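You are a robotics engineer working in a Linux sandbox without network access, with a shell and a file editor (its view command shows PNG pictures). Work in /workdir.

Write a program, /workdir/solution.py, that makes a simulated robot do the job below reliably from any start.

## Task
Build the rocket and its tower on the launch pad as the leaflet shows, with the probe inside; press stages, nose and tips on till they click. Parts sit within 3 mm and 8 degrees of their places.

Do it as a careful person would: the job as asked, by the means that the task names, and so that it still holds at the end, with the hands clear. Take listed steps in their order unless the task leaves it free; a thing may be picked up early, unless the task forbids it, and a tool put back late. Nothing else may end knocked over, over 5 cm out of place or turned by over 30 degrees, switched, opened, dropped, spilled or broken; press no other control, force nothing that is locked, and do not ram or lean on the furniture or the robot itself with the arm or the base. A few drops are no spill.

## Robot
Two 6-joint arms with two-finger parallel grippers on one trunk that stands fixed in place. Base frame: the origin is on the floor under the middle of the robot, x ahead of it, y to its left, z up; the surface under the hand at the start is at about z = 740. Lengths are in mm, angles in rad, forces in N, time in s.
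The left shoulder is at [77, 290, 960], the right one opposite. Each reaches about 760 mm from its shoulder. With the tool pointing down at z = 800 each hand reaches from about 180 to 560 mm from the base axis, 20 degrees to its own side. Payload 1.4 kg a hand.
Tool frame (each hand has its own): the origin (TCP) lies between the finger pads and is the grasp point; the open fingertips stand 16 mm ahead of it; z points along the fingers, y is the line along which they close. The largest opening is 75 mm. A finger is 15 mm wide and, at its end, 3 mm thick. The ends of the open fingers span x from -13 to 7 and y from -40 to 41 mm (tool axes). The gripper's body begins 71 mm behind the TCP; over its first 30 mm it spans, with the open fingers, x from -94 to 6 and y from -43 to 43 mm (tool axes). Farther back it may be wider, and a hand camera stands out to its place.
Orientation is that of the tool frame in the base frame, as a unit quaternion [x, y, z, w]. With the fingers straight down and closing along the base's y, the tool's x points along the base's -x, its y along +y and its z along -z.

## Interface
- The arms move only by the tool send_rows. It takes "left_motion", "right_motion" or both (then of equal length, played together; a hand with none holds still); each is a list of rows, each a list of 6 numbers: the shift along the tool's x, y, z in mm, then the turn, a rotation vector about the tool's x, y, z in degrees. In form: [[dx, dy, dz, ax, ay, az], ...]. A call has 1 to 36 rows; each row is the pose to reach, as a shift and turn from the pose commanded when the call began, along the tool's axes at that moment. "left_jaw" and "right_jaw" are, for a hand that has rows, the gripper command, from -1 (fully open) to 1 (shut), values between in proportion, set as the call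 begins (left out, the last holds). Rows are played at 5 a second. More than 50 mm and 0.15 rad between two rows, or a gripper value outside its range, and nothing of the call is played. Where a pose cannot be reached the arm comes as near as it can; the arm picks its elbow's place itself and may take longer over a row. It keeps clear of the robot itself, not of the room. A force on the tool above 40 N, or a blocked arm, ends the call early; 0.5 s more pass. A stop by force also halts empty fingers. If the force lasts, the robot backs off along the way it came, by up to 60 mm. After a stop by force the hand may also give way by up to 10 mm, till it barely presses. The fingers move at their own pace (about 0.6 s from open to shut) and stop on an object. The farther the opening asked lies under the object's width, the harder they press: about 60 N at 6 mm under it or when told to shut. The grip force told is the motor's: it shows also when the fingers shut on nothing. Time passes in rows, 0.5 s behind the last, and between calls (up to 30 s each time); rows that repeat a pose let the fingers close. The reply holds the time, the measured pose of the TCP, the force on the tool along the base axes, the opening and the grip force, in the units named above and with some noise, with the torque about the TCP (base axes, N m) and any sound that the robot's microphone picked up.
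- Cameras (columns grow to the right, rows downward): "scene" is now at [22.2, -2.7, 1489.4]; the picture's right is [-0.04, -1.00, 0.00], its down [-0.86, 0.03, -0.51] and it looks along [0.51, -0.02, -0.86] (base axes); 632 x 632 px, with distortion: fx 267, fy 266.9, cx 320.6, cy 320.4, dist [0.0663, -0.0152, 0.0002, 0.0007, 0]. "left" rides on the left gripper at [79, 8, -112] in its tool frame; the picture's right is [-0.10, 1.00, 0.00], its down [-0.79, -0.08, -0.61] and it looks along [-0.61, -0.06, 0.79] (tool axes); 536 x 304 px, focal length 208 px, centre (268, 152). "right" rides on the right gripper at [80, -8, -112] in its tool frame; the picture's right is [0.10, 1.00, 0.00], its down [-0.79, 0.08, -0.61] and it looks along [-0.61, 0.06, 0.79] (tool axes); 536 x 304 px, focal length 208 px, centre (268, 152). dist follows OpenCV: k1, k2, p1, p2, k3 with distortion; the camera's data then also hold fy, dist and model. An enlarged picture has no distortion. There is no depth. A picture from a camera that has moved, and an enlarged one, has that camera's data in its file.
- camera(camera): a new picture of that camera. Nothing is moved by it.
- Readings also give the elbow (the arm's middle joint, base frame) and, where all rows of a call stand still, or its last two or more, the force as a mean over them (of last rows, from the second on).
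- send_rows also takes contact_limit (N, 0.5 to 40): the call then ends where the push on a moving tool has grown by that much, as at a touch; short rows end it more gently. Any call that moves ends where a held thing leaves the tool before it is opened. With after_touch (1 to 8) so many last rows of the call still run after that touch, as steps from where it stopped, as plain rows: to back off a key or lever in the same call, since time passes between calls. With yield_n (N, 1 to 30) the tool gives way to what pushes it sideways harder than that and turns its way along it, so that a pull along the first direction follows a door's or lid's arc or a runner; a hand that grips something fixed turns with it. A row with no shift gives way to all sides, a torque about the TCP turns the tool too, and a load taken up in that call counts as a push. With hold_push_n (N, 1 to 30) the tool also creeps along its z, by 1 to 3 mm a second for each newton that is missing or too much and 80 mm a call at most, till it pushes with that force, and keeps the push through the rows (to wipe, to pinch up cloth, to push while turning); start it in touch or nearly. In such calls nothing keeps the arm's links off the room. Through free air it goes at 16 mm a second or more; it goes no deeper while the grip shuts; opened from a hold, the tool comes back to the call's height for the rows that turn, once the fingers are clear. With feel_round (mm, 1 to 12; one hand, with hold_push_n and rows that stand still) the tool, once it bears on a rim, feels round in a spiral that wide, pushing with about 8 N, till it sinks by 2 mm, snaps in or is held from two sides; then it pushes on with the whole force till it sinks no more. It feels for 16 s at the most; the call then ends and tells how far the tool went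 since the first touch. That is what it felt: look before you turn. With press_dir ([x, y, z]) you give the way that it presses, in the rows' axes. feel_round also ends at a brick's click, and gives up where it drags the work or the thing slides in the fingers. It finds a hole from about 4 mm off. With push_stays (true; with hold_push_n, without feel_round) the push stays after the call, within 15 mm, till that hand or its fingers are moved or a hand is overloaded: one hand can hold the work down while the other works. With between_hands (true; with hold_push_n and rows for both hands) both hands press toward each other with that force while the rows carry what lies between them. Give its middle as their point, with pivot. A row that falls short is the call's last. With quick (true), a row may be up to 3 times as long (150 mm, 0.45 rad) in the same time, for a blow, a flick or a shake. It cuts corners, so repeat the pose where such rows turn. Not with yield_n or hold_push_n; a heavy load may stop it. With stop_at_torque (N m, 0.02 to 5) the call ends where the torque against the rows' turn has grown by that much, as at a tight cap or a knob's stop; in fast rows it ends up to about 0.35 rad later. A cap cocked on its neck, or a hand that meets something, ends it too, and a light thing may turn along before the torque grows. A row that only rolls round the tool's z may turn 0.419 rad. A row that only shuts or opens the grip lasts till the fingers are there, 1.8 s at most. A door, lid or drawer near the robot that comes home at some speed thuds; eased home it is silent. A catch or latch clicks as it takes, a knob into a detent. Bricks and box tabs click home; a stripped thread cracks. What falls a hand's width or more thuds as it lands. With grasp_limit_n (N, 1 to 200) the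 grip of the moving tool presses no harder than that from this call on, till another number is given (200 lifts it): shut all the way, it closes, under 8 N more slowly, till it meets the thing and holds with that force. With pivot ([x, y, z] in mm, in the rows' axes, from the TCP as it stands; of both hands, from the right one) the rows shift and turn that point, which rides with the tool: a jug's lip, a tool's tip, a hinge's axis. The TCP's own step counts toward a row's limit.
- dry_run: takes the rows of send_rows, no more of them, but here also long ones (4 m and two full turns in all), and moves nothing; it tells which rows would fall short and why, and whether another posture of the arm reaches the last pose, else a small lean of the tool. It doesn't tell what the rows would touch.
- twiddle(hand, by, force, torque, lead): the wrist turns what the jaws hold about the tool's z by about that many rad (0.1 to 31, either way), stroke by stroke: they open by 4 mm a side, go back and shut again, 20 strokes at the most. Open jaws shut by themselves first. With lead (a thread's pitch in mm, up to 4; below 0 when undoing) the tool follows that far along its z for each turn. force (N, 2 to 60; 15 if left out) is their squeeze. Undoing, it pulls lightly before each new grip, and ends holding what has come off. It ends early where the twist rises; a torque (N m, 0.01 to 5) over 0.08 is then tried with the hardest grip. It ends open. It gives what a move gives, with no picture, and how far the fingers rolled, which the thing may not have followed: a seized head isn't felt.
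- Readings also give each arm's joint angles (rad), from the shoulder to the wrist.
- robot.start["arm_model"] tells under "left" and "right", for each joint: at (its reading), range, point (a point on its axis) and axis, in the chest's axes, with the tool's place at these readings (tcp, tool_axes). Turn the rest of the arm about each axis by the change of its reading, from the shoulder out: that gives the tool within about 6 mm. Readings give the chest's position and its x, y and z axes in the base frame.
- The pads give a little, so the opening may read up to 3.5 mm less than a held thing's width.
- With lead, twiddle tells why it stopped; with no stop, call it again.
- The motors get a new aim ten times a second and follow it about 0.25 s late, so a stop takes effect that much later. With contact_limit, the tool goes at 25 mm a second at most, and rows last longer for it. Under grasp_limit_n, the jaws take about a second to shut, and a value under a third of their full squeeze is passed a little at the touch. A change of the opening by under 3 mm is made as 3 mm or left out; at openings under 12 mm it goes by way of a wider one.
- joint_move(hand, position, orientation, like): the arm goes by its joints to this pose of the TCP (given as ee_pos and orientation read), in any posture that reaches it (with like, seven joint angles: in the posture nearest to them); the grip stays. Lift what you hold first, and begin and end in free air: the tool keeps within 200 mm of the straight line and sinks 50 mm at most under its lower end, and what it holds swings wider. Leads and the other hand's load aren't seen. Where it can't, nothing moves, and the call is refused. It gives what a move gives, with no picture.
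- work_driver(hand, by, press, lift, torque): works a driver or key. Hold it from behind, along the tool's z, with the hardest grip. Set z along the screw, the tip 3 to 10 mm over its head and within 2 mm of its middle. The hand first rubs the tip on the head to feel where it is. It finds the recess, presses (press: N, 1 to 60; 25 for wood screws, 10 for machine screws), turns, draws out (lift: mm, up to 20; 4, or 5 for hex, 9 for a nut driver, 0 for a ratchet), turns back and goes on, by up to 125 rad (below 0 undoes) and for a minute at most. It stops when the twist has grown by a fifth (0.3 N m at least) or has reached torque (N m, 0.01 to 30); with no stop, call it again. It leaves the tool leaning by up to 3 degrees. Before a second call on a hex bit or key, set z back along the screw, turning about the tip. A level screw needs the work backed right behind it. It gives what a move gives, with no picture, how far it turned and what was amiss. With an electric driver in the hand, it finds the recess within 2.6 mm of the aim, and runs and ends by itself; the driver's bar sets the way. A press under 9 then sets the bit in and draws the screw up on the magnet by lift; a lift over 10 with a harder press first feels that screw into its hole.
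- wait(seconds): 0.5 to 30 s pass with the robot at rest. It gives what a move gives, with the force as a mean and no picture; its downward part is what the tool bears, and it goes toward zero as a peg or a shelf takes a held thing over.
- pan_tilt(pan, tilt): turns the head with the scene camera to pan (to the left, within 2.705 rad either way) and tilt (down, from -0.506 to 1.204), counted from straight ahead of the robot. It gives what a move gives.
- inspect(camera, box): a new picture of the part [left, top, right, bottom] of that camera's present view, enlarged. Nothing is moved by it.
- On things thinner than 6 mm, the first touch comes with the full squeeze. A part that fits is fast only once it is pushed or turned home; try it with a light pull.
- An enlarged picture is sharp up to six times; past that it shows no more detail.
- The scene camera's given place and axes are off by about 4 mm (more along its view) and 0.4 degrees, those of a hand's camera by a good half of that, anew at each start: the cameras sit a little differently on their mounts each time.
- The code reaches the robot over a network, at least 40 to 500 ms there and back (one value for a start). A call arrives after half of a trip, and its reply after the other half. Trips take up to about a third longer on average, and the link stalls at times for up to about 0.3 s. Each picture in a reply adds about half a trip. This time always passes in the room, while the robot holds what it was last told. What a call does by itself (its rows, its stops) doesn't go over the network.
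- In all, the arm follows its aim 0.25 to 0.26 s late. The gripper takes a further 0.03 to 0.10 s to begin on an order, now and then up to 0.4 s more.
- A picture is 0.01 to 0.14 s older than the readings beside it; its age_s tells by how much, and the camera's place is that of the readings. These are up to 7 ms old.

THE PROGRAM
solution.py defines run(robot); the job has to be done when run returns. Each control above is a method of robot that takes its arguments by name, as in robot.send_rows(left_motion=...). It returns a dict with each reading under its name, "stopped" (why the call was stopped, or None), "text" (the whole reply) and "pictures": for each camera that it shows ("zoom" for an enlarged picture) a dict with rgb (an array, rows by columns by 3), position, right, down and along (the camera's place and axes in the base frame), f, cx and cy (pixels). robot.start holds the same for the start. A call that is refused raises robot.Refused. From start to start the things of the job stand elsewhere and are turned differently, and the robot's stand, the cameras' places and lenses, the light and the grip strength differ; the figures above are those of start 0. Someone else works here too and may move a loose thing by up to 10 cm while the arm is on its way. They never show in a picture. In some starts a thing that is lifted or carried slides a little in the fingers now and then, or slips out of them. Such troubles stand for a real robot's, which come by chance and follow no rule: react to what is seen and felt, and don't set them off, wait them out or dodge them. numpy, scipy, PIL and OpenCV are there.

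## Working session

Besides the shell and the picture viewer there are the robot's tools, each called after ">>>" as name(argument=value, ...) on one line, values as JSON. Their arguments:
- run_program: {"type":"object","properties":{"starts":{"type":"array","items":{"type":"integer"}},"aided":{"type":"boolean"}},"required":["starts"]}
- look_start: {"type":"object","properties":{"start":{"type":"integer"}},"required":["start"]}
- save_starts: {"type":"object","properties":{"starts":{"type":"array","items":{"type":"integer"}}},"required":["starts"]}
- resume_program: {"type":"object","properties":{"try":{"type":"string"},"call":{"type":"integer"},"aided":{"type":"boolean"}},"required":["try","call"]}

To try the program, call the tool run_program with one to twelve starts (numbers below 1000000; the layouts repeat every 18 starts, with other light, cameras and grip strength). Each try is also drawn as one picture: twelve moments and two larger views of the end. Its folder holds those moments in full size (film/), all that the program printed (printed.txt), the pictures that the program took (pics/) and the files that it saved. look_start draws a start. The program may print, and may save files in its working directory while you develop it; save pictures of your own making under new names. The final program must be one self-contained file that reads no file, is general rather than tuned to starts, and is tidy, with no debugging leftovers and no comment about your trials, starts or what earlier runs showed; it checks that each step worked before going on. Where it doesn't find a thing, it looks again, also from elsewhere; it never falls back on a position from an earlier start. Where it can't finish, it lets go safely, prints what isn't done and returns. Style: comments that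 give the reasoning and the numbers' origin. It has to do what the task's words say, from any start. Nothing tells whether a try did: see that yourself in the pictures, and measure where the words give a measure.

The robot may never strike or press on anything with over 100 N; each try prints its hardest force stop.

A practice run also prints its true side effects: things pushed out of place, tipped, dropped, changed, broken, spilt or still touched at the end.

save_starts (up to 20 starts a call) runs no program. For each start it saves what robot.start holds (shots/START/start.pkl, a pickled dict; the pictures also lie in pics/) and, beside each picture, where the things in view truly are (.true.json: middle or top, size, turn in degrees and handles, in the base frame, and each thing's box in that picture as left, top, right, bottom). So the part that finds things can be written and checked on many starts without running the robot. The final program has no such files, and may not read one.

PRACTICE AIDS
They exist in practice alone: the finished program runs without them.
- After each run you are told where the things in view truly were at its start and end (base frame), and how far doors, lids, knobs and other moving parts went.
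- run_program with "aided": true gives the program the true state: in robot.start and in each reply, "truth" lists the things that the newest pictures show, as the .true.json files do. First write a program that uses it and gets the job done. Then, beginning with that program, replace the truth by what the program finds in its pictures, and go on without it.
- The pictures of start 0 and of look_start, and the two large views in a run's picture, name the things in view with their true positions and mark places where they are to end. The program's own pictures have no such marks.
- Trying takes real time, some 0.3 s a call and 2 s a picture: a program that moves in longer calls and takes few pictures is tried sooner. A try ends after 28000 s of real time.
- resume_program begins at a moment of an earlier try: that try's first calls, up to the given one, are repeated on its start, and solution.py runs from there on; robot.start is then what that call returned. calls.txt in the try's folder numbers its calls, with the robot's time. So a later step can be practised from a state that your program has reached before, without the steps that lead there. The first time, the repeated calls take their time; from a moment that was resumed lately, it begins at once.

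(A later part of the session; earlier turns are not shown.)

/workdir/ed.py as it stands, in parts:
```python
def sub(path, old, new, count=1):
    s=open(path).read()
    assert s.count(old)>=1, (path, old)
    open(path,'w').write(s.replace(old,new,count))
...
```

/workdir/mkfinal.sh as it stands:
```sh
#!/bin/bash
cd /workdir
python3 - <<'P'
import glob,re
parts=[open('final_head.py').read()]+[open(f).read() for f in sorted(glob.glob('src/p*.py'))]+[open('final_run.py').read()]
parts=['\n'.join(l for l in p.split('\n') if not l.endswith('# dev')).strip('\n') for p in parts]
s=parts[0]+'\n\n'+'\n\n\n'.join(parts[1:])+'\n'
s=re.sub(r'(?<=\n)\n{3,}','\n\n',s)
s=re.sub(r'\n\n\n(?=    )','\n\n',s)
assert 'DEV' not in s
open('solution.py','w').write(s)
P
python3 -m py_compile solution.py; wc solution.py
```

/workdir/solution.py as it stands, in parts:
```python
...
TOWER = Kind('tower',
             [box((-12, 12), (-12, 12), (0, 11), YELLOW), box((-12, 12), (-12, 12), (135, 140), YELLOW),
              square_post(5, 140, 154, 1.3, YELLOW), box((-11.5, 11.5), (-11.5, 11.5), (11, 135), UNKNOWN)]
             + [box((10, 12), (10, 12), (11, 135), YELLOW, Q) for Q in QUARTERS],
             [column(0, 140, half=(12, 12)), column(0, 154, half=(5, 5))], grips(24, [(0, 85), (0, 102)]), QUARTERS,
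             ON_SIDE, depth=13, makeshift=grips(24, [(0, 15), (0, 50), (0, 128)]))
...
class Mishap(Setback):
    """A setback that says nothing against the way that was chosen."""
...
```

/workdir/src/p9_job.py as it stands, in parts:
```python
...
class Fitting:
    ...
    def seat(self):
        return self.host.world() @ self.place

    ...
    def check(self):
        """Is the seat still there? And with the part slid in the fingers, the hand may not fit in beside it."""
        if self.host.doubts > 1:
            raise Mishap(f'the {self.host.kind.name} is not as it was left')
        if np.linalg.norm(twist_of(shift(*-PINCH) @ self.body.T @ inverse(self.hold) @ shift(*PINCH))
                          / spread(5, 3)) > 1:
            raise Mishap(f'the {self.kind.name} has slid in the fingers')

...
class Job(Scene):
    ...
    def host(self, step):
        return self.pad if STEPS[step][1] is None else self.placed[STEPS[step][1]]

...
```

```bash
cd /workdir && cat src/p9_job.py | sed -n 1,420p
```

```text
# ---------------------------------------------------------------------------
# Fitting a part into its seat
# ---------------------------------------------------------------------------

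IN_HAND = spread((0.7, 1.5, 0.7), 1.0)          # just after the grip, along the tool's axes
IN_SEAT = spread((0.5, 0.5, 1.0), (0.25, 0.25, 0.4))    # the seats have about 0.3 mm of play
SWAY = spread((2.5, 2.5, 0.5), 0.2)     # the tower is loose in its socket, and leans toward its arm by up to 5 degrees
DROOP = spread((0.5, 4, 0.5), 0.2)     # and the arm is loose on the tower's post: it hangs by about 4 degrees
HOME = 1.5      # mm over its place up to which a part counts as seated: half of what the task allows


class Fitting:
    """Brings the part in a hand to `place` in the frame of `host`, or to `short` mm over it."""

    def __init__(self, scene, arm, host, place, short):
        self.scene, self.arm, self.host, self.place, self.short = scene, arm, host, place, short
        self.body, self.kind = arm.held, arm.held.kind
        self.foot = np.array([3.0 if self.kind is FIN else 0, 0, 0])    # the middle of what enters the seat
        self.clicks, self.hold = arm.clicks, arm.held.T
        self.both_cameras = self.kind is TOWER_ARM      # the hand sees it end-on, the head from the side

    def seat(self):
        return self.host.world() @ self.place

    def tool_at(self, height):
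        return self.seat() @ shift(0, 0, height) @ inverse(self.body.T)

    def offset(self):
        return apply(inverse(self.seat()) @ self.body.world(), self.foot) - self.foot

    def level(self):
        return self.offset()[2]

    def entered(self):
        """Within 7 mm sideways a part that misses its seat stands on it, within 15 mm one that goes on a stud.
        A tip grips its stud from 2 mm down, and gets no farther till it is pressed."""
        level, aside = (self.kind.depth - 1, 15) if self.kind.clicks else (0.7 * self.kind.depth, 7)
        return self.level() < level and np.linalg.norm(self.offset()[:2]) < aside

    def skids(self):
        """A part that has missed its seat slides off sideways under a push. The tower would go along with its arm,
        and it topples once its top is 24 mm aside."""
        on_post = self.host.kind is TOWER and self.level() > 0.7 * self.kind.depth
        return np.linalg.norm(self.offset()[:2]) > (4 if on_post else 14)

    def look(self):
        """Measures the part and the seat in one picture: what is wrong with the arm then drops out."""
        scene, arm = self.scene, self.arm
        scene.check_hold(arm)
        below = apply(self.seat(), self.kind.shape.corners - [0, 0, 25])
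        points = np.vstack([scene.outline(self.body), below[below[:, 2] > TABLE_Z]])
        self.body.loosen(0.1 * IN_HAND, inverse(self.body.T) @ shift(*PINCH))
        if self.both_cameras:
            scene.compare(scene.head_picture(points), scene.head, self.body)
        return self.body in scene.compare(scene.picture(arm, points), arm.camera, self.body)

    def check(self):
        """Is the seat still there? And with the part slid in the fingers, the hand may not fit in beside it."""
        if self.host.doubts > 1:
            raise Mishap(f'the {self.host.kind.name} is not as it was left')
        if np.linalg.norm(twist_of(shift(*-PINCH) @ self.body.T @ inverse(self.hold) @ shift(*PINCH))
                          / spread(5, 3)) > 1:
            raise Mishap(f'the {self.kind.name} has slid in the fingers')

    def note(self, what):  # dev
        DEV.log('   ', what, self.offset(), twist_of(inverse(self.seat()) @ self.body.world())[:3] / DEG, 'F', DEV.force(self.arm))  # dev

    def unsettle_host(self):
        if self.host.kind is TOWER:
            self.scene.right_tower(self.host)
        for body in self.host.line()[:-1]:
            body.loosen(0.4 * IN_SEAT)

    def approach(self):
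        self.unsettle_host()
        self.host.doubts = 0
        self.scene.travel(self.arm, climb(self.arm.joints_above(self.tool_at(self.kind.depth), 2))[:2][-1])
        self.scene.look_round(self.arm)
        if not self.look():
            self.arm.sound = False
            raise Setback(f'the {self.kind.name} does not show in the hand')
        self.check()

    def align(self, aside):
        """Hovers 5 mm over the seat, such that the shoulder alone can lower the part onto it, `aside` of its
        middle: one joint moves far more truly than six. Gives the shoulder's turn for that."""
        arm, depth = self.arm, self.kind.depth
        arm.line_to(shift(*aside) @ self.tool_at(depth + 6), 8.0)
        looked = False
        for k in range(18):
            miss, J = arm.miss(shift(*aside) @ self.tool_at(depth), apply(self.body.T, self.foot))
            gap, drop = -miss[5], J[:, 1] / -J[5, 1]
            # The chamfers take in about 1 mm; what the joints cannot do at once is asked for less and less.
            allowed = spread((1.0, 1.0, 30 if self.kind.round else 1.2), 0.45) * (1 + 0.08 * k)
            weigh = (np.eye(6) + np.outer(drop, np.eye(6)[5])) / allowed[:, None]
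            weigh[5, 5] = 1 / 4
            DEV.log('    hover', ((miss - gap * drop) / spread(1, 1))[:5], gap, looked)  # dev
            if gap < 1.5:
                arm.follow([arm.q + np.eye(6)[1] * (5 - gap) / J[5, 1]], 4.0)
                looked = False
            elif k > 0 and not arm.nudge(miss - 5 * drop, J, weigh):
                looked = False
            elif looked and k > 0:
                break
            else:
                self.look()
                looked = True
        self.check()
        if np.linalg.norm((miss - gap * drop)[3:]) > 4:
            raise Setback(f'the {self.kind.name} does not come over its seat')
        return (max(gap, 0) + 3) / -J[5, 1]

    def push(self, q, force, jab=False):
        return self.arm.push(q, -force * self.seat()[:3, 2], apply(self.body.T, self.foot), jab)

    def joints_toward(self, height):
        """The joints for another level, with the part left where the seat has guided it sideways. But a
        booster or the tower leans away under a push, so what goes on them is kept over its place."""
        now = self.arm.world() if self.kind in (TIP, TOWER_ARM) else self.tool_at(self.level())
        change = self.arm.joints_for(self.tool_at(height)) - self.arm.joints_for(now)
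        return self.arm.q + np.nan_to_num(change)

    def slide(self, forces):
        """Pushes the part down 6 mm at a time, with the next force whenever it has stuck."""
        forces = list(forces)
        while forces and (level := self.level()) > self.short + 0.7 and not self.skids():
            self.push(self.joints_toward(max(level - 6, self.short - 1)), forces[0])
            self.note('slide %d' % forces[0])  # dev
            if level - self.level() < 1.5:
                forces.pop(0)
        self.push(self.arm.q, 1.5)
        self.arm.loosen(0.15 * DEG)
        if self.host.kind is TOWER:
            self.host.loosen(0.5 * SWAY)
        self.look()
        self.note('slid')  # dev

    def lifts_host(self):
        """A tip that has gripped its stud after all takes the booster up with it. That is then put back."""
        seated = self.host.T
        self.host.loosen(JOLTED)
        self.scene.look_at(self.arm, self.host)
        lifted = self.host.T[2, 3] > seated[2, 3] + 3
        DEV.log('    lifts host', lifted, self.host.T[:3, 3] - seated[:3, 3])  # dev
        self.host.put(self.host.parent, seated, IN_SEAT)
        if lifted:
            self.arm.line_to(self.tool_at(self.kind.depth - 4), 4.0, free=False)
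        return lifted

    def enter(self):
        """The hand's camera judges distance least well. So later tries begin a little farther or nearer,
        and the head looks on too."""
        away = unit((self.seat() - self.arm.camera.world())[:3, 3] * [1, 1, 0])
        for k, aside in enumerate((0, 0, 1.3, -1.3, 2.6, -2.6)):
            turn = self.align(aside * away)
            self.arm.follow([self.arm.q + np.eye(6)[1] * turn], 4.0, free=False)
            self.note('landed')  # dev
            if self.kind.round:
                self.place = self.place @ rot(2, yaw_of(inverse(self.seat()) @ self.body.world()))
            self.slide((4, 6, 8, 11))
            if self.kind.clicks and (k == 3 or self.kind is TIP) and not self.entered():
                self.slide((16, 22))
            if self.entered() or self.arm.clicks > self.clicks:
                return
            self.body.loosen(0.5 * IN_HAND, inverse(self.body.T) @ shift(*PINCH))
            self.arm.line_to(shift(0, 0, 7) @ self.arm.world(), 8.0)
            if self.kind is TIP and self.lifts_host():
                return
            self.unsettle_host()
            self.both_cameras = True
            self.look()
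        self.arm.line_to(self.tool_at(self.kind.depth + 15))
        self.arm.sound = False
        raise Setback(f'the {self.kind.name} does not go in')

    def press(self, regripped):
        """Ever harder till the click. A stretched arm counts as blocked once it has pushed with about 28 N
        for 0.4 s: what is needed beyond that is given in short jabs. A hand that lies nearly level is
        blocked by half as much: it only sets the part on, to be taken again from above."""
        arm, q, blocked = self.arm, self.joints_toward(-1), False
        most = 28 / strain(arm.q[None], apply(inverse(arm.base), self.seat()[:3, 3]))[0] ** 0.25
        for force in (12, 16, 20, 24, 28, 33, 38, 43) if regripped or most > 18 else (0.75 * most,):
            if arm.clicks == self.clicks:
                blocked |= not self.push(q, force, jab=blocked)
                self.note('press %d' % force)  # dev
        self.push(arm.q, 1.5)
        arm.loosen(0.2 * DEG)

    def run(self):
        scene, arm, body = self.scene, self.arm, self.body
        try:
            if not (regripped := self.entered()):
                self.approach()
                self.enter()
            if self.kind.clicks:
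                self.press(regripped)
            elif self.level() > self.short + HOME:
                self.slide((8, 12, 16))
        finally:
            body.clicked |= arm.clicks > self.clicks
        # What is let go short of its place may slide on.
        level = 0 if body.clicked else max(self.level(), 0)
        self.push(arm.q, 0)
        body.put(self.host, self.place @ shift(0, 0, level / 3), spread((1, 1, 2), (0.6, 0.6, 1.5 + level / 2)))
        if body.kind is TOWER_ARM:
            # Its hub is loose on the post, and its weight tips it by 4 degrees about the hub's edge.
            body.T = body.T @ shift(11, 0, 0) @ rot(1, 3 * DEG) @ shift(-11, 0, 0)
            self.host.loosen(SWAY)
        scene.release(arm)
        self.note('left')  # dev


# ---------------------------------------------------------------------------
# The job
# ---------------------------------------------------------------------------

FLAT_KINDS = FIN, TOWER_ARM     # once these have fallen over, one hand alone cannot stand them up
Route = collections.namedtuple('Route', 'cost body arm grip width sound target turn short')


class Job(Scene):
    MOVES_A_STEP = 24       # picks, put-downs and setbacks after which a step is given up

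    def __init__(self, robot):
        super().__init__(robot)
        self.placed = [None] * len(STEPS)
        self.pad.built = True
        self.troubles, self.attempt = [], None
        self.moves = collections.Counter()

    # -- the leaflet --

    def open_steps(self):
        return [step for step, body in enumerate(self.placed) if not (body and body.built)]

    def host(self, step):
        return self.pad if STEPS[step][1] is None else self.placed[STEPS[step][1]]

    def goal(self, step):
        _, below, place = STEPS[step]
        return (self.pad.world() if below is None else self.goal(below)) @ place

    def right_tower(self, tower):
        """Without its arm, the tower stands about upright again."""
        tower.put(self.pad, STEPS[self.placed.index(tower)][2], 0.5 * SWAY)

    def loose(self):
        return [body for body in self.bodies() if not body.built and body.kind is not RACK]

    def room_at(self, step, body):
        """The room when a step has come: earlier parts are in their places then, and gone from the table."""
        to_do = self.open_steps()
        gone = {STEPS[k][0] for k in to_do if k < step} - {STEPS[step][0]}
        others = [b for b in self.bodies() if b is not body and b.kind not in gone and not (b.built and b.parent)]
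        return np.vstack([b.kind.room(b.world()) for b in others] + [self.clutter]
                         + [kind.room(self.goal(k)) for k, (kind, _, _) in enumerate(STEPS)
                            if k < step or k not in to_do])

    # -- choosing --

    def route(self, body, step, detours=True):
        """The next leg on the cheapest way of a body to its seat in a step."""
        kind, room, later = body.kind, self.room(body), self.room_at(step, body)
        held, upright = isinstance(body.parent, Arm), body.world()[2, 2] > 0.97
        router = Router(self.arms, kind, self.troubles, body if held else None)
        start = router.hand(body.parent) if held else router.station(body.world(), room)
        target = end = router.seat(self.goal(step), later)
        now = step == self.open_steps()[0]
        cost = best_move(start, end)[0] if now else np.inf
        if detours and cost > 2 * MOVE_COST and np.isfinite(start.cost.min()):
            rests = [(kind.rests[0], kind.rests[0], 0)]
            if not upright and kind not in FLAT_KINDS:
                # Laying it down anew gets dearer each time, so that this does not go on for ever.
                lying = min(kind.rests[1:], key=lambda rest: abs(rest - body.world())[2, 2])
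                rests.append((lying, lying, MOVE_COST * body.laid))
                # The hand turns a part by 100 degrees at most; a squat one does the remainder by itself.
                if body.fallen and kind.round and kind is not BOOSTER:
                    rests.append((*kind.teeter(), 2))
            stations = router.between(self.spots, np.vstack([room, later]), rests)
            if kind is TOWER_ARM and now:
                # On the tower but turned wrongly, it can be taken flatter than from the table.
                turned = [router.seat(end.T @ Q, room) for Q in QUARTERS[1:]]
                stations += [s._replace(cost=s.cost + MOVE_COST, again=s.again + MOVE_COST) for s in turned]
            around, first = best_detour(start, end, stations)
            if around < cost:
                cost, target = around, first
            if np.isinf(cost) and kind in FLAT_KINDS and not held and not upright:
                handing = [second_grips(kind, G, width).min() if usable else np.inf
                           for G, width, usable in zip(kind.grips, kind.widths, np.isfinite(start.cost).any(0))]
                target = start._replace(cost=np.add(handing, 3 * MOVE_COST))
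                cost = best_move(start, target)[0]
        i, g = best_move(start, target)[1]
        grip = router.grips[g] if held else kind.alike[start.turn[i, g]] @ router.grips[g]
        return Route(cost, body, self.arms[i], grip, router.widths[g], router.sound[g], target,
                     kind.alike[target.turn[i, g]], target.short[i, g])

    def last_step_for(self, body):
        return [step for step in self.open_steps() if STEPS[step][0] is body.kind][-1]

    def graspable(self, body, room):
        return np.isfinite(Router(self.arms, body.kind).station(body.world(), room).cost.min())

    def make_way(self, body, depth=2):
        """A route that takes off a neighbour which keeps the hand from a body, or else a neighbour of that;
        None if there is none."""
        if not depth or self.graspable(body, self.room(body)):
            return None
        near = sorted(self.loose(), key=lambda other: np.linalg.norm((self.middle(other) - self.middle(body))[:2, 3]))
        in_the_way = [other for other in near[1:7]
                      if other.kind is not body.kind and self.graspable(body, self.room(body, other))]
        for other in in_the_way:
            if np.isfinite((route := self.route(other, self.last_step_for(other))).cost):
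                return route
        return next(filter(None, (self.make_way(other, depth - 1) for other in in_the_way)), None)

    def choose(self, step):
        """First comes any part that the growing rocket would put out of reach, then the part of this step."""
        for body in self.loose():
            if body.kind not in (FIN, STEPS[step][0]):
                later = self.last_step_for(body)
                if not self.graspable(body, self.room_at(later, body)):
                    route = self.route(body, later)
                    if route := route if np.isfinite(route.cost) else self.make_way(body):
                        return route
        options = [body for body in self.loose() if body.kind is STEPS[step][0]]
        # One that is in this seat already is finished first; next comes one that has fallen, before it is built in.
        options = ([body for body in options if self.in_seat(body, step)]
                   or [body for body in options if body.world()[2, 2] < 0.7 and self.graspable(body, self.room(body))]
                   or options)
        routes = [self.route(body, step, detours=False) for body in options]
        if min((route.cost for route in routes), default=0) > 2 * MOVE_COST:
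            routes = [self.route(body, step) for body in options]
        routes = [route for route in routes if np.isfinite(route.cost)] or filter(None, map(self.make_way, options))
        return min(routes, key=lambda route: route.cost, default=None)

    def in_seat(self, body, step, level=None):
        """Is it in this step's seat, and not over `level` mm short of home (or else: at all entered)?"""
        seat = self.host(step).world() @ STEPS[step][2]
        off = inverse(seat) @ body.kind.nearest(body.world(), seat)
        return (np.linalg.norm(off[:2, 3]) < 3 and off[2, 3] < (level or body.kind.depth - 1)
                and np.linalg.norm(twist_of(off)[:3]) < 8 * DEG)

    def accept(self, step):
        """Ticks a step off if its part has been seen at home, having clicked where it should. One that
        will go no farther in try after try may be nearly the task's 3 mm short."""
        level = min(HOME + 0.15 * self.moves[step], 2.8)
        for body in self.loose():
            if (body.kind is STEPS[step][0] and body.parent is self.host(step) and not body.doubts
                    and body.clicked >= body.kind.clicks and self.in_seat(body, step, level)):
                body.relabel(inverse(body.T) @ body.kind.nearest(body.T, STEPS[step][2]))
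                body.settle(STEPS[step][2], IN_SEAT * (1, 1, 10 if body.kind.round else 1, 1, 1, 1))
                body.built, self.placed[step] = True, body
                return True
        return False

    # -- handling --

    def opening(self, tool, width, body):
        """As wide round a part as the neighbours allow, up to 13 mm a side."""
        room = self.room(body)
        gap = next((gap for gap in (13, 10, 7.5, 6)
                    if np.isfinite(hand_cost(tool[None], width + 2 * gap + 2, room)[0])), FINGER_GAP - 0.5)
        return min(width + 2 * gap, FULL_OPENING)

    def over(self, tool, body):
        """How far the tool has to rise for the fingertips to be over a body."""
        return self.outline(body)[:, 2].max() - apply(tool, PINCH)[2] + 10

    def check_hold(self, arm):
        """Shut on nothing, the fingers read about 0; the thinnest part, a fin, reads 3 mm. After
        a slip they may have caught the part's top where it landed."""
        body = arm.held
        if body and (arm.slipped or arm.opening < 1.5):
            self.lose(arm)
            raise Mishap(f'the {body.kind.name} is not in the hand')
        if body and abs(arm.opening - arm.width) > 2.5:
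            arm.sound = False

    def lose(self, arm):
        body, arm.held, arm.slipped = arm.held, None, False
        self.rest(body, body.world(), ON_TABLE)
        body.lost = body.fallen = True
        arm.grip(arm.width + 2 * FINGER_GAP)

    def centre(self, arm, body, G):
        """Brings the open fingers to the grip G on a body, to within 1.5 to 3 mm and 2 to 3 degrees."""
        axes = (body.world() @ G)[:3, :3].T
        weigh = np.zeros((7, 6))
        weigh[:3, :3], weigh[3:6, 3:], weigh[6, 5] = axes / (np.c_[2, 3, 2].T * DEG), axes / np.c_[3, 1.5, 3].T, 1 / 1.5
        for k in range(6):
            miss, J = arm.miss(body.world() @ G, PINCH)
            if arm.nudge(miss, J, weigh / (1 + 0.1 * k)):
                break
        DEV.log('  centred after', k, miss / spread(1, 1))  # dev

    def shut(self, arm, body, width):
        """Fingers that stay too wide have met something else, such as the walls of the rack's slot. That must not
        be lifted, so they open again and try a little higher."""
        for _ in range(3):
            arm.grip(0)
            DEV.log('  gripped', arm.opening)  # dev
            if isinstance(body.parent, Body):
                self.unsettle(body.parent, 0.3 * ON_TABLE if body.kind is FIN else IN_SEAT)
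            if arm.opening < width + 3:
                return
            arm.grip(arm.opening + 2 * FINGER_GAP)
            arm.line_to(shift(0, 0, 2.5) @ arm.world(), 3.0)
            self.look_at(arm, body)
        raise Setback(f'the fingers do not shut on the {body.kind.name} alone')

    def grasp(self, arm, body, G, width, sound):
        """Takes hold. The pads centre the part and square it up; its place and turn in their plane stay."""
        self.shut(arm, body, width)
        pinch, middle = shift(*PINCH), shift(*apply(G, PINCH))
        off = twist_of(inverse(arm.world() @ pinch) @ body.world() @ G @ pinch) * [0, 1, 0, 1, 0, 1]
        askew = body.kind is TOWER_ARM and not sound and not by_ends(G)
        if askew:
            G = middle @ rot(2, -wrap(np.arctan2(-G[0, 1], G[1, 1]), np.pi)) @ inverse(middle) @ G
        body.put(arm, pinch @ small_pose(off) @ inverse(G @ pinch), IN_HAND, G @ pinch)
        if not sound:
```

```bash
cd /workdir && cat src/p9_job.py | sed -n 420,790p
```

```text
        if not sound:
            body.loosen(spread((2, 2, 15 * askew), 2), middle)
        arm.held, arm.sound, arm.width = body, sound, width - 1     # the pads give by 1 mm
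        arm.setbacks = body.misses = 0
        self.check_hold(arm)

    def pick(self, route, lift):
        arm, body, G, parent = route.arm, route.body, route.grip, route.body.parent
        tool = body.world() @ G
        body.misses += 1
        self.travel(arm, arm.joints_above(tool, self.over(tool, body) + 15),
                    **arm.jaw(self.opening(tool, route.width, body)))

        def moved():
            """So far from where it was thought to be, it may need another grip."""
            return np.linalg.norm(twist_of(inverse(tool) @ body.world() @ G) / spread(8, 20)) > 1

        for _ in range(3):
            if (body not in self.look_round(arm) or body.fallen) and not self.look_at(arm, body):
                body.doubts = 2
                raise Mishap(f'the {body.kind.name} is not where it was')
            if moved():
                return
            # The fingers come straight down on either side of it.
            miss, _ = arm.miss(body.world() @ G, PINCH)
            if (aside := np.linalg.norm(miss[3:5])) > 2.5:
                arm.line_to(shift(0, 0, -miss[5]) @ body.world() @ G)
            if aside < 7:
                break
        tool = body.world() @ G
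        arm.line_to(shift(0, 0, 1.5) @ tool)
        if (not self.look_at(arm, body) and body.doubts) or moved():
            body.doubts = 2
            raise Setback(f'the {body.kind.name} is not between the fingers')
        self.centre(arm, body, G)
        if body.kind is FIN and not route.sound:
            arm.line_to(shift(0, 0, -6) @ arm.world(), 3.0, free=False)     # till the fingertips touch the ground
        self.grasp(arm, body, G, route.width, route.sound)
        if lift:
            body.clicked = False
            arm.line_to(shift(0, 0, 25) @ arm.world(), 10.0)
            if body.kind is TOWER_ARM and parent:
                self.right_tower(parent)
            self.check_hold(arm)
            before = body.T  # dev
            arm.sound &= (self.look_at(arm, body)
                          or body in self.observe(self.head_picture(self.outline(body)), self.head, [body]))
            DEV.log('  lifted', arm.sound, twist_of(inverse(before @ G @ shift(*PINCH)) @ body.T @ G @ shift(*PINCH)) / spread(1, 1), arm.opening)  # dev

    def hand_over(self, giver, step):
        """The other hand takes the part with a grip that can stand it up. False if there is no way to."""
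        body, kind, taker = giver.held, giver.held.kind, self.arms[giver is self.arms[0]]
        router, later = Router([taker], kind), self.room_at(step, body)
        stands = router.between(self.spots, np.vstack([self.room(body), later]), [(kind.rests[0], kind.rests[0], 0)])
        onward = [MOVE_COST + station.cost[0] for station in stands]
        onward.append(router.seat(self.goal(step), later).cost[0] + (0 if step == self.open_steps()[0] else np.inf))
        costs = second_grips(kind, inverse(body.T), giver.opening) + np.min(onward, axis=0)
        for g in np.argsort(costs)[:min(np.isfinite(costs).sum(), 6)]:
            G, width = kind.grips[g], kind.widths[g]
            taker.grip(width + 20)
            if (place := meeting(giver, taker, G, self.room(body), self.rng)) is not None:
                break
        else:
            DEV.log('!! no hand over', np.sort(costs)[:6])  # dev
            return False
        DEV.log('== hand over', giver.name, 'G', G[:3, 2], apply(G, PINCH), 'at', place[:3, 3], np.sort(costs)[:3], 'call', DEV.calls)  # dev
        self.travel(giver, giver.joints_for(place @ inverse(body.T)))
        self.check_hold(giver)
        self.look_at(giver, body)
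        self.move(taker, taker.joints_above(body.world() @ G @ shift(0, 0, -STAND_BACK), 0))
        try:
            for back in (40, 20, 0):
                if not self.look_at(taker, body) and back < 40:
                    raise Setback(f'the other hand does not see the {kind.name}')
                taker.line_to(body.world() @ G @ shift(0, 0, -back), 8.0)
            self.look_at(taker, body)
            self.centre(taker, body, G)
            taker.grip(0)
            if abs(taker.opening - width + 1) > 1.5:
                raise Setback(f'the other hand has missed the {kind.name}')
            self.grasp(taker, body, G, width, True)
            giver.held = None
        finally:
            empty = taker if giver.held else giver
            empty.grip(width + 20 if giver.held else giver.opening + 15)
            empty.line_to(empty.world() @ shift(0, 0, -STAND_BACK), 8.0)
            self.park(empty)
        body.loosen(SLID / 2, G @ shift(*PINCH))
        self.check_hold(taker)
        taker.sound &= self.look_at(taker, body)
        return True

    def release(self, arm):
        """Opens the hand, lifts it off the part and checks that the part has stayed."""
        body, arm.held = arm.held, None
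        arm.grip(self.opening(arm.world(), arm.opening + 1, body))
        arm.line_to(shift(0, 0, self.over(arm.world(), body) + 12) @ arm.world(), 10.0)
        if not self.look_at(arm, body) and not self.look_for(body):
            body.doubts = 2
            raise Setback(f'the {body.kind.name} is not where it was let go')

    def put_down(self, arm, T, rest):
        body = arm.held
        self.travel(arm, arm.joints_above(T @ inverse(body.T), 30))
        self.check_hold(arm)
        self.look_round(arm)
        self.look_at(arm, body)
        arm.line_to(shift(0, 0, 7) @ T @ inverse(body.T), 10.0)
        # The joints' springs turn the 4 mm too many into a push of a newton or two.
        arm.line_to(shift(0, 0, -4) @ T @ inverse(body.T), 4.0, free=False)
        now = body.world()
        DEV.log('  put down', twist_of(inverse(T) @ now) / spread(1, 1), DEV.force(arm))  # dev
        arm.push(arm.q, np.zeros(3), PINCH)
        body.laid += rest[2, 2] < 0.9
        self.rest(body, shift(*(now - T)[:2, 3], 0) @ rest, ON_TABLE * (1 if np.allclose(T, rest) else 2))
        self.release(arm)

    def lay_down(self, arm):
        """For a hold that is good for nothing: lowers it on a free spot till the hand sinks no more."""
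        body, room = arm.held, self.room(arm.held)
        spots = self.spots[np.argsort(np.linalg.norm(self.spots - arm.world()[:3, 3], axis=1)
                                      - 5 * np.minimum(distances(self.spots, room), 130))]
        for spot in spots:
            T = on_table(*spot[:2], np.arctan2(*(spot - arm.base[:3, 3])[1::-1])) @ rot(1, -20 * DEG) @ TOOL_DOWN
            if all(np.isfinite(posture_cost(arm.joints_for(shift(0, 0, up) @ T))) for up in (20, 120)):
                self.travel(arm, arm.joints_above(T, 120))
                break
        for _ in range(25):
            height = arm.world()[2, 3]
            arm.line_to(shift(0, 0, -8) @ arm.world(), 4.0, free=False)
            if arm.world()[2, 3] > min(height - 3, height * (height > TABLE_Z + 30)):
                break
        self.lose(arm)
        raise Mishap(f'the {body.kind.name} has been laid down unseen')

    def shove(self, body):
        """Pushes a part that cannot be taken as it lies to freer ground, where it is then sought anew."""
        body.misses = 0
        if not (way := best_shove(self.arms, body, self.room(body), self.spots, self.rng)):
            raise Setback(f'no hand gets at the {body.kind.name}')
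        arm, tool, stroke = way
        DEV.log('== shove', body.kind.name, arm.name, 'at', apply(tool, PINCH), 'by', stroke, 'along', tool[:3, 2], 'call', DEV.calls)  # dev
        self.travel(arm, arm.joints_above(tool, max(self.over(tool, body) + 15, 40)), **arm.jaw(0))
        self.look_round(arm)
        arm.line_to(shift(0, 0, 8) @ tool)
        self.look_round(arm)
        body.lost = body.fallen = True
        for place, step in ((tool, 4.0), (shift(*stroke) @ tool, 3.0), (shift(*0.9 * stroke[:2], 30) @ tool, 8.0)):
            arm.line_to(place, step, free=False)
        raise Mishap(f'the {body.kind.name} has been pushed aside')

    def advance(self, step):
        """One move toward a step: a pick, a put-down or the fitting."""
        for body in self.bodies():
            if body.parent is None and body is not self.pad:
                self.unsettle(body, 0.12 * ON_TABLE)
        holder = next((arm for arm in self.arms if arm.held), None)
        if holder:
            self.check_hold(holder)
            body = holder.held
            route = self.route(body, step if body.kind is STEPS[step][0] else self.last_step_for(body))
            if np.isinf(route.cost) and body.kind in FLAT_KINDS and body.doubts < 2:
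                if self.hand_over(holder, self.last_step_for(body) if body.kind is not STEPS[step][0] else step):
                    return
        else:
            route = self.choose(step)
        if holder and (np.isinf(route.cost) or body.doubts > 3 or holder.setbacks > 4):
            self.lay_down(holder)
        spare = [] if holder else [body for body in self.loose() if body.kind is STEPS[step][0] and not body.parent]
        for body in spare:
            if body.misses > (2 if route else 0):
                self.shove(body)
        if route is None:
            self.moves[step] += 2       # so that this is tried a few times only
            for body in spare:      # perhaps it does not lie as it was thought to
                body.misses += 1
                body.doubts = 0 if self.look_for(body) else 2
            raise Setback(f'no way is found to fit the {STEPS[step][0].name}')
        arm, body = route.arm, route.body
        self.attempt = arm, (route.target.T @ route.turn if holder else body.world()) @ route.grip
        tool = self.attempt[1]  # dev
        DEV.log('== step', step, 'deliver' if holder else 'pick', body.kind.name, arm.name, 'cost', route.cost, 'lean', round(np.degrees(np.arctan2(-tool[2, 0], -tool[2, 2]))), 'at', tool[:3, 3].round(), 'seat' if route.target.seat else 'table', 'short', route.short, 't', DEV.clock(), 'call', DEV.calls)  # dev
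        if not holder:
            self.pick(route, lift=not (route.target.seat and self.in_seat(body, step)))
        elif route.target.seat:
            body.relabel(inverse(route.turn))
            place = STEPS[step][2] @ inverse(self.goal(step)) @ route.target.T
            Fitting(self, arm, self.host(step), place, route.short).run()
        else:
            self.put_down(arm, route.target.T @ route.turn, route.target.rest @ route.turn)

    def recheck(self, body):
        """Looks again at a part that should be in a seat. If it is not home there, its step is open again."""
        body.loosen(JOLTED)
        body.built = False
        body.doubts = 0 if self.look_for(body) else 2
        if body in self.placed:
            self.accept(self.placed.index(body))

    def seek_in_seat(self, step, within):
        """A part that was last seen `within` so many mm of the step's seat may have dropped into it."""
        kind, _, place = STEPS[step]
        for body in self.unsure():
            if body.kind is kind and np.linalg.norm((body.world() - self.goal(step))[:2, 3]) < within:
                if kind is TOWER_ARM:
                    place = min((place @ Q for Q in QUARTERS),
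                                key=lambda T: np.linalg.norm(self.host(step).world() @ T - body.world()))
                body.put(self.host(step), place @ shift(0, 0, kind.depth / 3), spread(0, (0, 0, kind.depth / 3)))
                body.lost = False
                self.recheck(body)
                body.lost = body.doubts > 0
                return

    def recover(self, step):
        """Lifts the hands, and finds what is lost or in doubt: from the hand, from the head, from all round."""
        away = [arm for arm in self.arms if not arm.parked()]
        for arm in away:
            self.check_hold(arm)
            if arm.world()[2, 3] < TABLE_Z + 200:
                with contextlib.suppress(Setback):
                    arm.follow(climb(arm.q)[:4], 10.0, free=False)
            self.check_hold(arm)
        self.seek_in_seat(step, 15)
        for arm in away:
            self.glance(arm)
        if self.unsure():
            self.survey()
            self.search()
        host = self.host(step)
        if host.doubts > 1 and host is not self.pad:
            self.recheck(host)
        self.seek_in_seat(step, np.inf)
        for body in self.unsure():
            body.doubts = 1     # it may only be hidden

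    def prepare(self):
        """Finds the things and calibrates the hands' cameras on them. True if the pad has been found."""
        for _ in range(3):
            try:
                self.survey()
                if self.pad.lost:
                    self.search()
                if not self.pad.lost:
                    for arm in self.arms:
                        self.calibrate(arm)
                    break
            except (Setback, self.robot.Refused) as setback:
                DEV.log('!! SETBACK', setback)  # dev
                print('Setback:', setback)
        return not self.pad.lost

    def build(self):
        shaken = bool(self.unsure())
        while (steps := self.open_steps()) and self.moves[step := steps[0]] < self.MOVES_A_STEP:
            try:
                self.attempt = None
                fitting = any(arm.held and self.in_seat(arm.held, step) for arm in self.arms)
                if shaken or (not fitting and any(not body.lost for body in self.unsure())):
                    shaken = False
                    DEV.log('== recover', [b.kind.name for b in self.unsure()])  # dev
                    self.recover(step)
                elif not self.accept(step):
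                    DEV.checkpoint(self)  # dev
                    self.moves[step] += 1
                    self.advance(step)
            except (Setback, self.robot.Refused) as setback:
                DEV.log('!! SETBACK', setback)  # dev
                print('Setback:', setback)
                if self.attempt and not isinstance(setback, Mishap):
                    self.troubles.append(self.attempt)
                for arm in self.arms:
                    arm.setbacks += 1
                    arm.sound &= arm.setbacks < 3
                self.moves[step] += self.attempt is None
                shaken = True

    # -- the end --

    def tower_off(self):
        """How far the tower's lean takes its top from its place (mm). Along its view the head sees that
        so poorly that it counts half."""
        top = (0, 0, TOWER.height)
        return np.linalg.norm((apply(self.placed[-2].world(), top) - apply(self.goal(len(STEPS) - 2), top))
                              * [0.5, 1, 0])

    def straighten(self, push):
        """Its arm tips the tower toward the rocket till it bears on its socket's wall. Tilted back by a
        finger, it levers its foot up to that wall; let down slowly, it then stays upright."""
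        upright, router, room = self.goal(len(STEPS) - 2), Router(self.arms, ASTRIDE), self.room(self.placed[-1])
        before, astride, back, clear = shift(-45, 0, 0), shift(0, 0, 0), shift(0, 12 + push, 0), shift(0, 3, 0)
        cost = sum(router.costs(upright @ place, room, 0, False)[0] for place in (before, astride, clear))
        if np.isinf(cost.min()):
            raise Setback('no hand gets at the tower')
        i, g = np.unravel_index(cost.argmin(), cost.shape)
        arm, G = self.arms[i], ASTRIDE.grips[g]
        DEV.log('== straighten', arm.name, cost.min(), G[:3, 2])  # dev
        self.travel(arm, arm.joints_above(upright @ before @ G, 0), **arm.jaw(48))
        self.look_round(arm)
        try:
            for place, step in ((before, 8.0), (astride, 8.0), (astride, 4.0), (back, 3.0), (clear, 0.8)):
                arm.line_to(self.goal(len(STEPS) - 2) @ place @ G, step, free=step > 3)
                if place is astride:
                    self.look_round(arm)
                DEV.log('   hand at', apply(inverse(self.goal(len(STEPS) - 2)) @ arm.world(), PINCH))  # dev
        finally:
            arm.line_to(upright @ before @ clear @ G, 8.0)

    def passes(self):
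        """The last look, from the head. A part that is not in its place has its step opened again;
        tail, fins and probe are locked in by the parts over them."""
        for arm in self.arms:
            self.park(arm)
        tower, beam = self.placed[-2:]
        tower.loosen(SWAY)
        beam.loosen(DROOP, shift(11, 0, 0))
        for body in self.placed:
            body.doubts = 0
        self.compare(self.head_picture(np.vstack([self.outline(body) for body in self.placed])), self.head)
        for body in self.placed[::-1]:
            if body.doubts and body.kind not in (TAIL, FIN, PROBE):
                DEV.log('!! last look doubts', body.kind.name)  # dev
                self.recheck(body)
                if body.doubts and not body.kind.clicks:
                    self.rest(body, body.world(), ON_TABLE)
                    body.lost = True
        DEV.log('== last look: tower off', self.tower_off(), [(x['centre'], x['tilt']) for x in self.robot.truth or [] if 'tower' in x['name']], self.pad.world()[:3, 3])  # dev
        return not self.open_steps() and self.tower_off() < 2

    def work(self):
        if self.prepare():
            self.complete()

    def complete(self):
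        # A push of 6.5 mm tilts the tower by 3.8 degrees; its play is about 2.
        for push in (6.5, 8, 9, 9, None):
            self.build()
            try:
                if self.open_steps() or self.passes():
                    return
                if push and not self.open_steps():
                    DEV.checkpoint(self)  # dev
                    self.straighten(push)
            except Setback as setback:
                DEV.log('!! SETBACK', setback)  # dev
                print('Setback:', setback)

    def finish(self):
        """Lays down what is still held, takes the hands away and tells how far the job has got."""
        for arm in self.arms:
            with contextlib.suppress(Setback, self.robot.Refused):
                if arm.held:
                    self.lay_down(arm)
            with contextlib.suppress(Setback, self.robot.Refused):
                self.park(arm)
        if undone := [STEPS[step][0].name for step in self.open_steps()]:
            print('Not done:', ', '.join(undone))
        elif self.tower_off() > 3:
            print('All is built, but the tower is not upright.')
        else:
            print('The rocket and its tower are built.')
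```

```bash
cd /workdir && cat ed.py && cat > tmp/e.py <<'P'
from ed import sub
f='src/p9_job.py'
sub(f,'''    def check(self):
        """Is the seat still there? And with the part slid in the fingers, the hand may not fit in beside it."""
        if self.host.doubts > 1:
            raise Mishap(f'the {self.host.kind.name} is not as it was left')
''','''    def check_host(self):
        if self.host.doubts > 1:
            raise Mishap(f'the {self.host.kind.name} is not as it was left')

    def check_grip(self):
        """With the part slid in the fingers, the hand may not fit in beside the seat."""
''')
sub(f,'''does not show in the hand')
        self.check()
''','''does not show in the hand')
        self.check_host()
        self.check_grip()
''')
sub(f,'''        self.check()
        if np.linalg.norm((miss''','''        if self.host.kind is TOWER:     # the only host that can topple, and the only one in full view from here
            self.check_host()
        self.check_grip()
        if np.linalg.norm((miss''')
P
PYTHONPATH=. python3 tmp/e.py; ./mkfinal.sh; awk 'length>120' solution.py; grep -n "DEV\|truth\|# dev" solution.py; diff bak/final_q.py solution.py; mkdir -p bak/src_r && cp src/* bak/src_r/ && cp solution.py bak/final_r.py
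```

```text
def sub(path, old, new, count=1):
    s=open(path).read()
    assert s.count(old)>=1, (path, old)
    open(path,'w').write(s.replace(old,new,count))
def between(path, start, end, new):
    s=open(path).read()
    a=s.index(start);b=s.index(end,a) if end else len(s)
    open(path,'w').write(s[:a]+new+s[b:])
  2942  20120 157443 solution.py
2218a2219,2224
>     def skids(self):
>         """A part that has missed its seat slides off sideways under a push. The tower would go along with its arm,
>         and it topples once its top is 24 mm aside."""
>         on_post = self.host.kind is TOWER and self.level() > 0.7 * self.kind.depth
>         return np.linalg.norm(self.offset()[:2]) > (4 if on_post else 14)
> 
2229a2236,2239
>     def check_host(self):
>         if self.host.doubts > 1:
>             raise Mishap(f'the {self.host.kind.name} is not as it was left')
> 
2231c2241
<         """With the part slid in the fingers, the hand may not fit in beside the seat any more."""
---
>         """With the part slid in the fingers, the hand may not fit in beside the seat."""
2250,2251c2260
<         if self.host.doubts > 1:
<             raise Mishap(f'the {self.host.kind.name} is not as it was left')
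---
>         self.check_host()
2276a2286,2287
>         if self.host.kind is TOWER:     # the only host that can topple, and the only one in full view from here
>             self.check_host()
2287,2288c2298,2299
<         booster leans away under a push, so a tip is kept over its place."""
<         now = self.arm.world() if self.kind is TIP else self.tool_at(self.level())
---
>         booster or the tower leans away under a push, so what goes on them is kept over its place."""
>         now = self.arm.world() if self.kind in (TIP, TOWER_ARM) else self.tool_at(self.level())
2295c2306
<         while forces and (level := self.level()) > self.short + 0.7:
---
>         while forces and (level := self.level()) > self.short + 0.7 and not self.skids():
2557a2569,2582
>     def shut(self, arm, body, width):
>         """Fingers that stay too wide have met something else, such as the walls of the rack's slot. That must not
>         be lifted, so they open again and try a little higher."""
>         for _ in range(3):
>             arm.grip(0)
>             if isinstance(body.parent, Body):
>                 self.unsettle(body.parent, 0.3 * ON_TABLE if body.kind is FIN else IN_SEAT)
>             if arm.opening < width + 3:
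>                 return
>             arm.grip(arm.opening + 2 * FINGER_GAP)
>             arm.line_to(shift(0, 0, 2.5) @ arm.world(), 3.0)
>             self.look_at(arm, body)
>         raise Setback(f'the fingers do not shut on the {body.kind.name} alone')
> 
2559,2562c2584,2585
<         """Shuts the fingers. The pads centre the part and square it up; its place and turn in their plane stay."""
<         arm.grip(0)
<         if isinstance(body.parent, Body):
<             self.unsettle(body.parent, 0.3 * ON_TABLE if body.kind is FIN else IN_SEAT)
---
>         """Takes hold. The pads centre the part and square it up; its place and turn in their plane stay."""
>         self.shut(arm, body, width)
```

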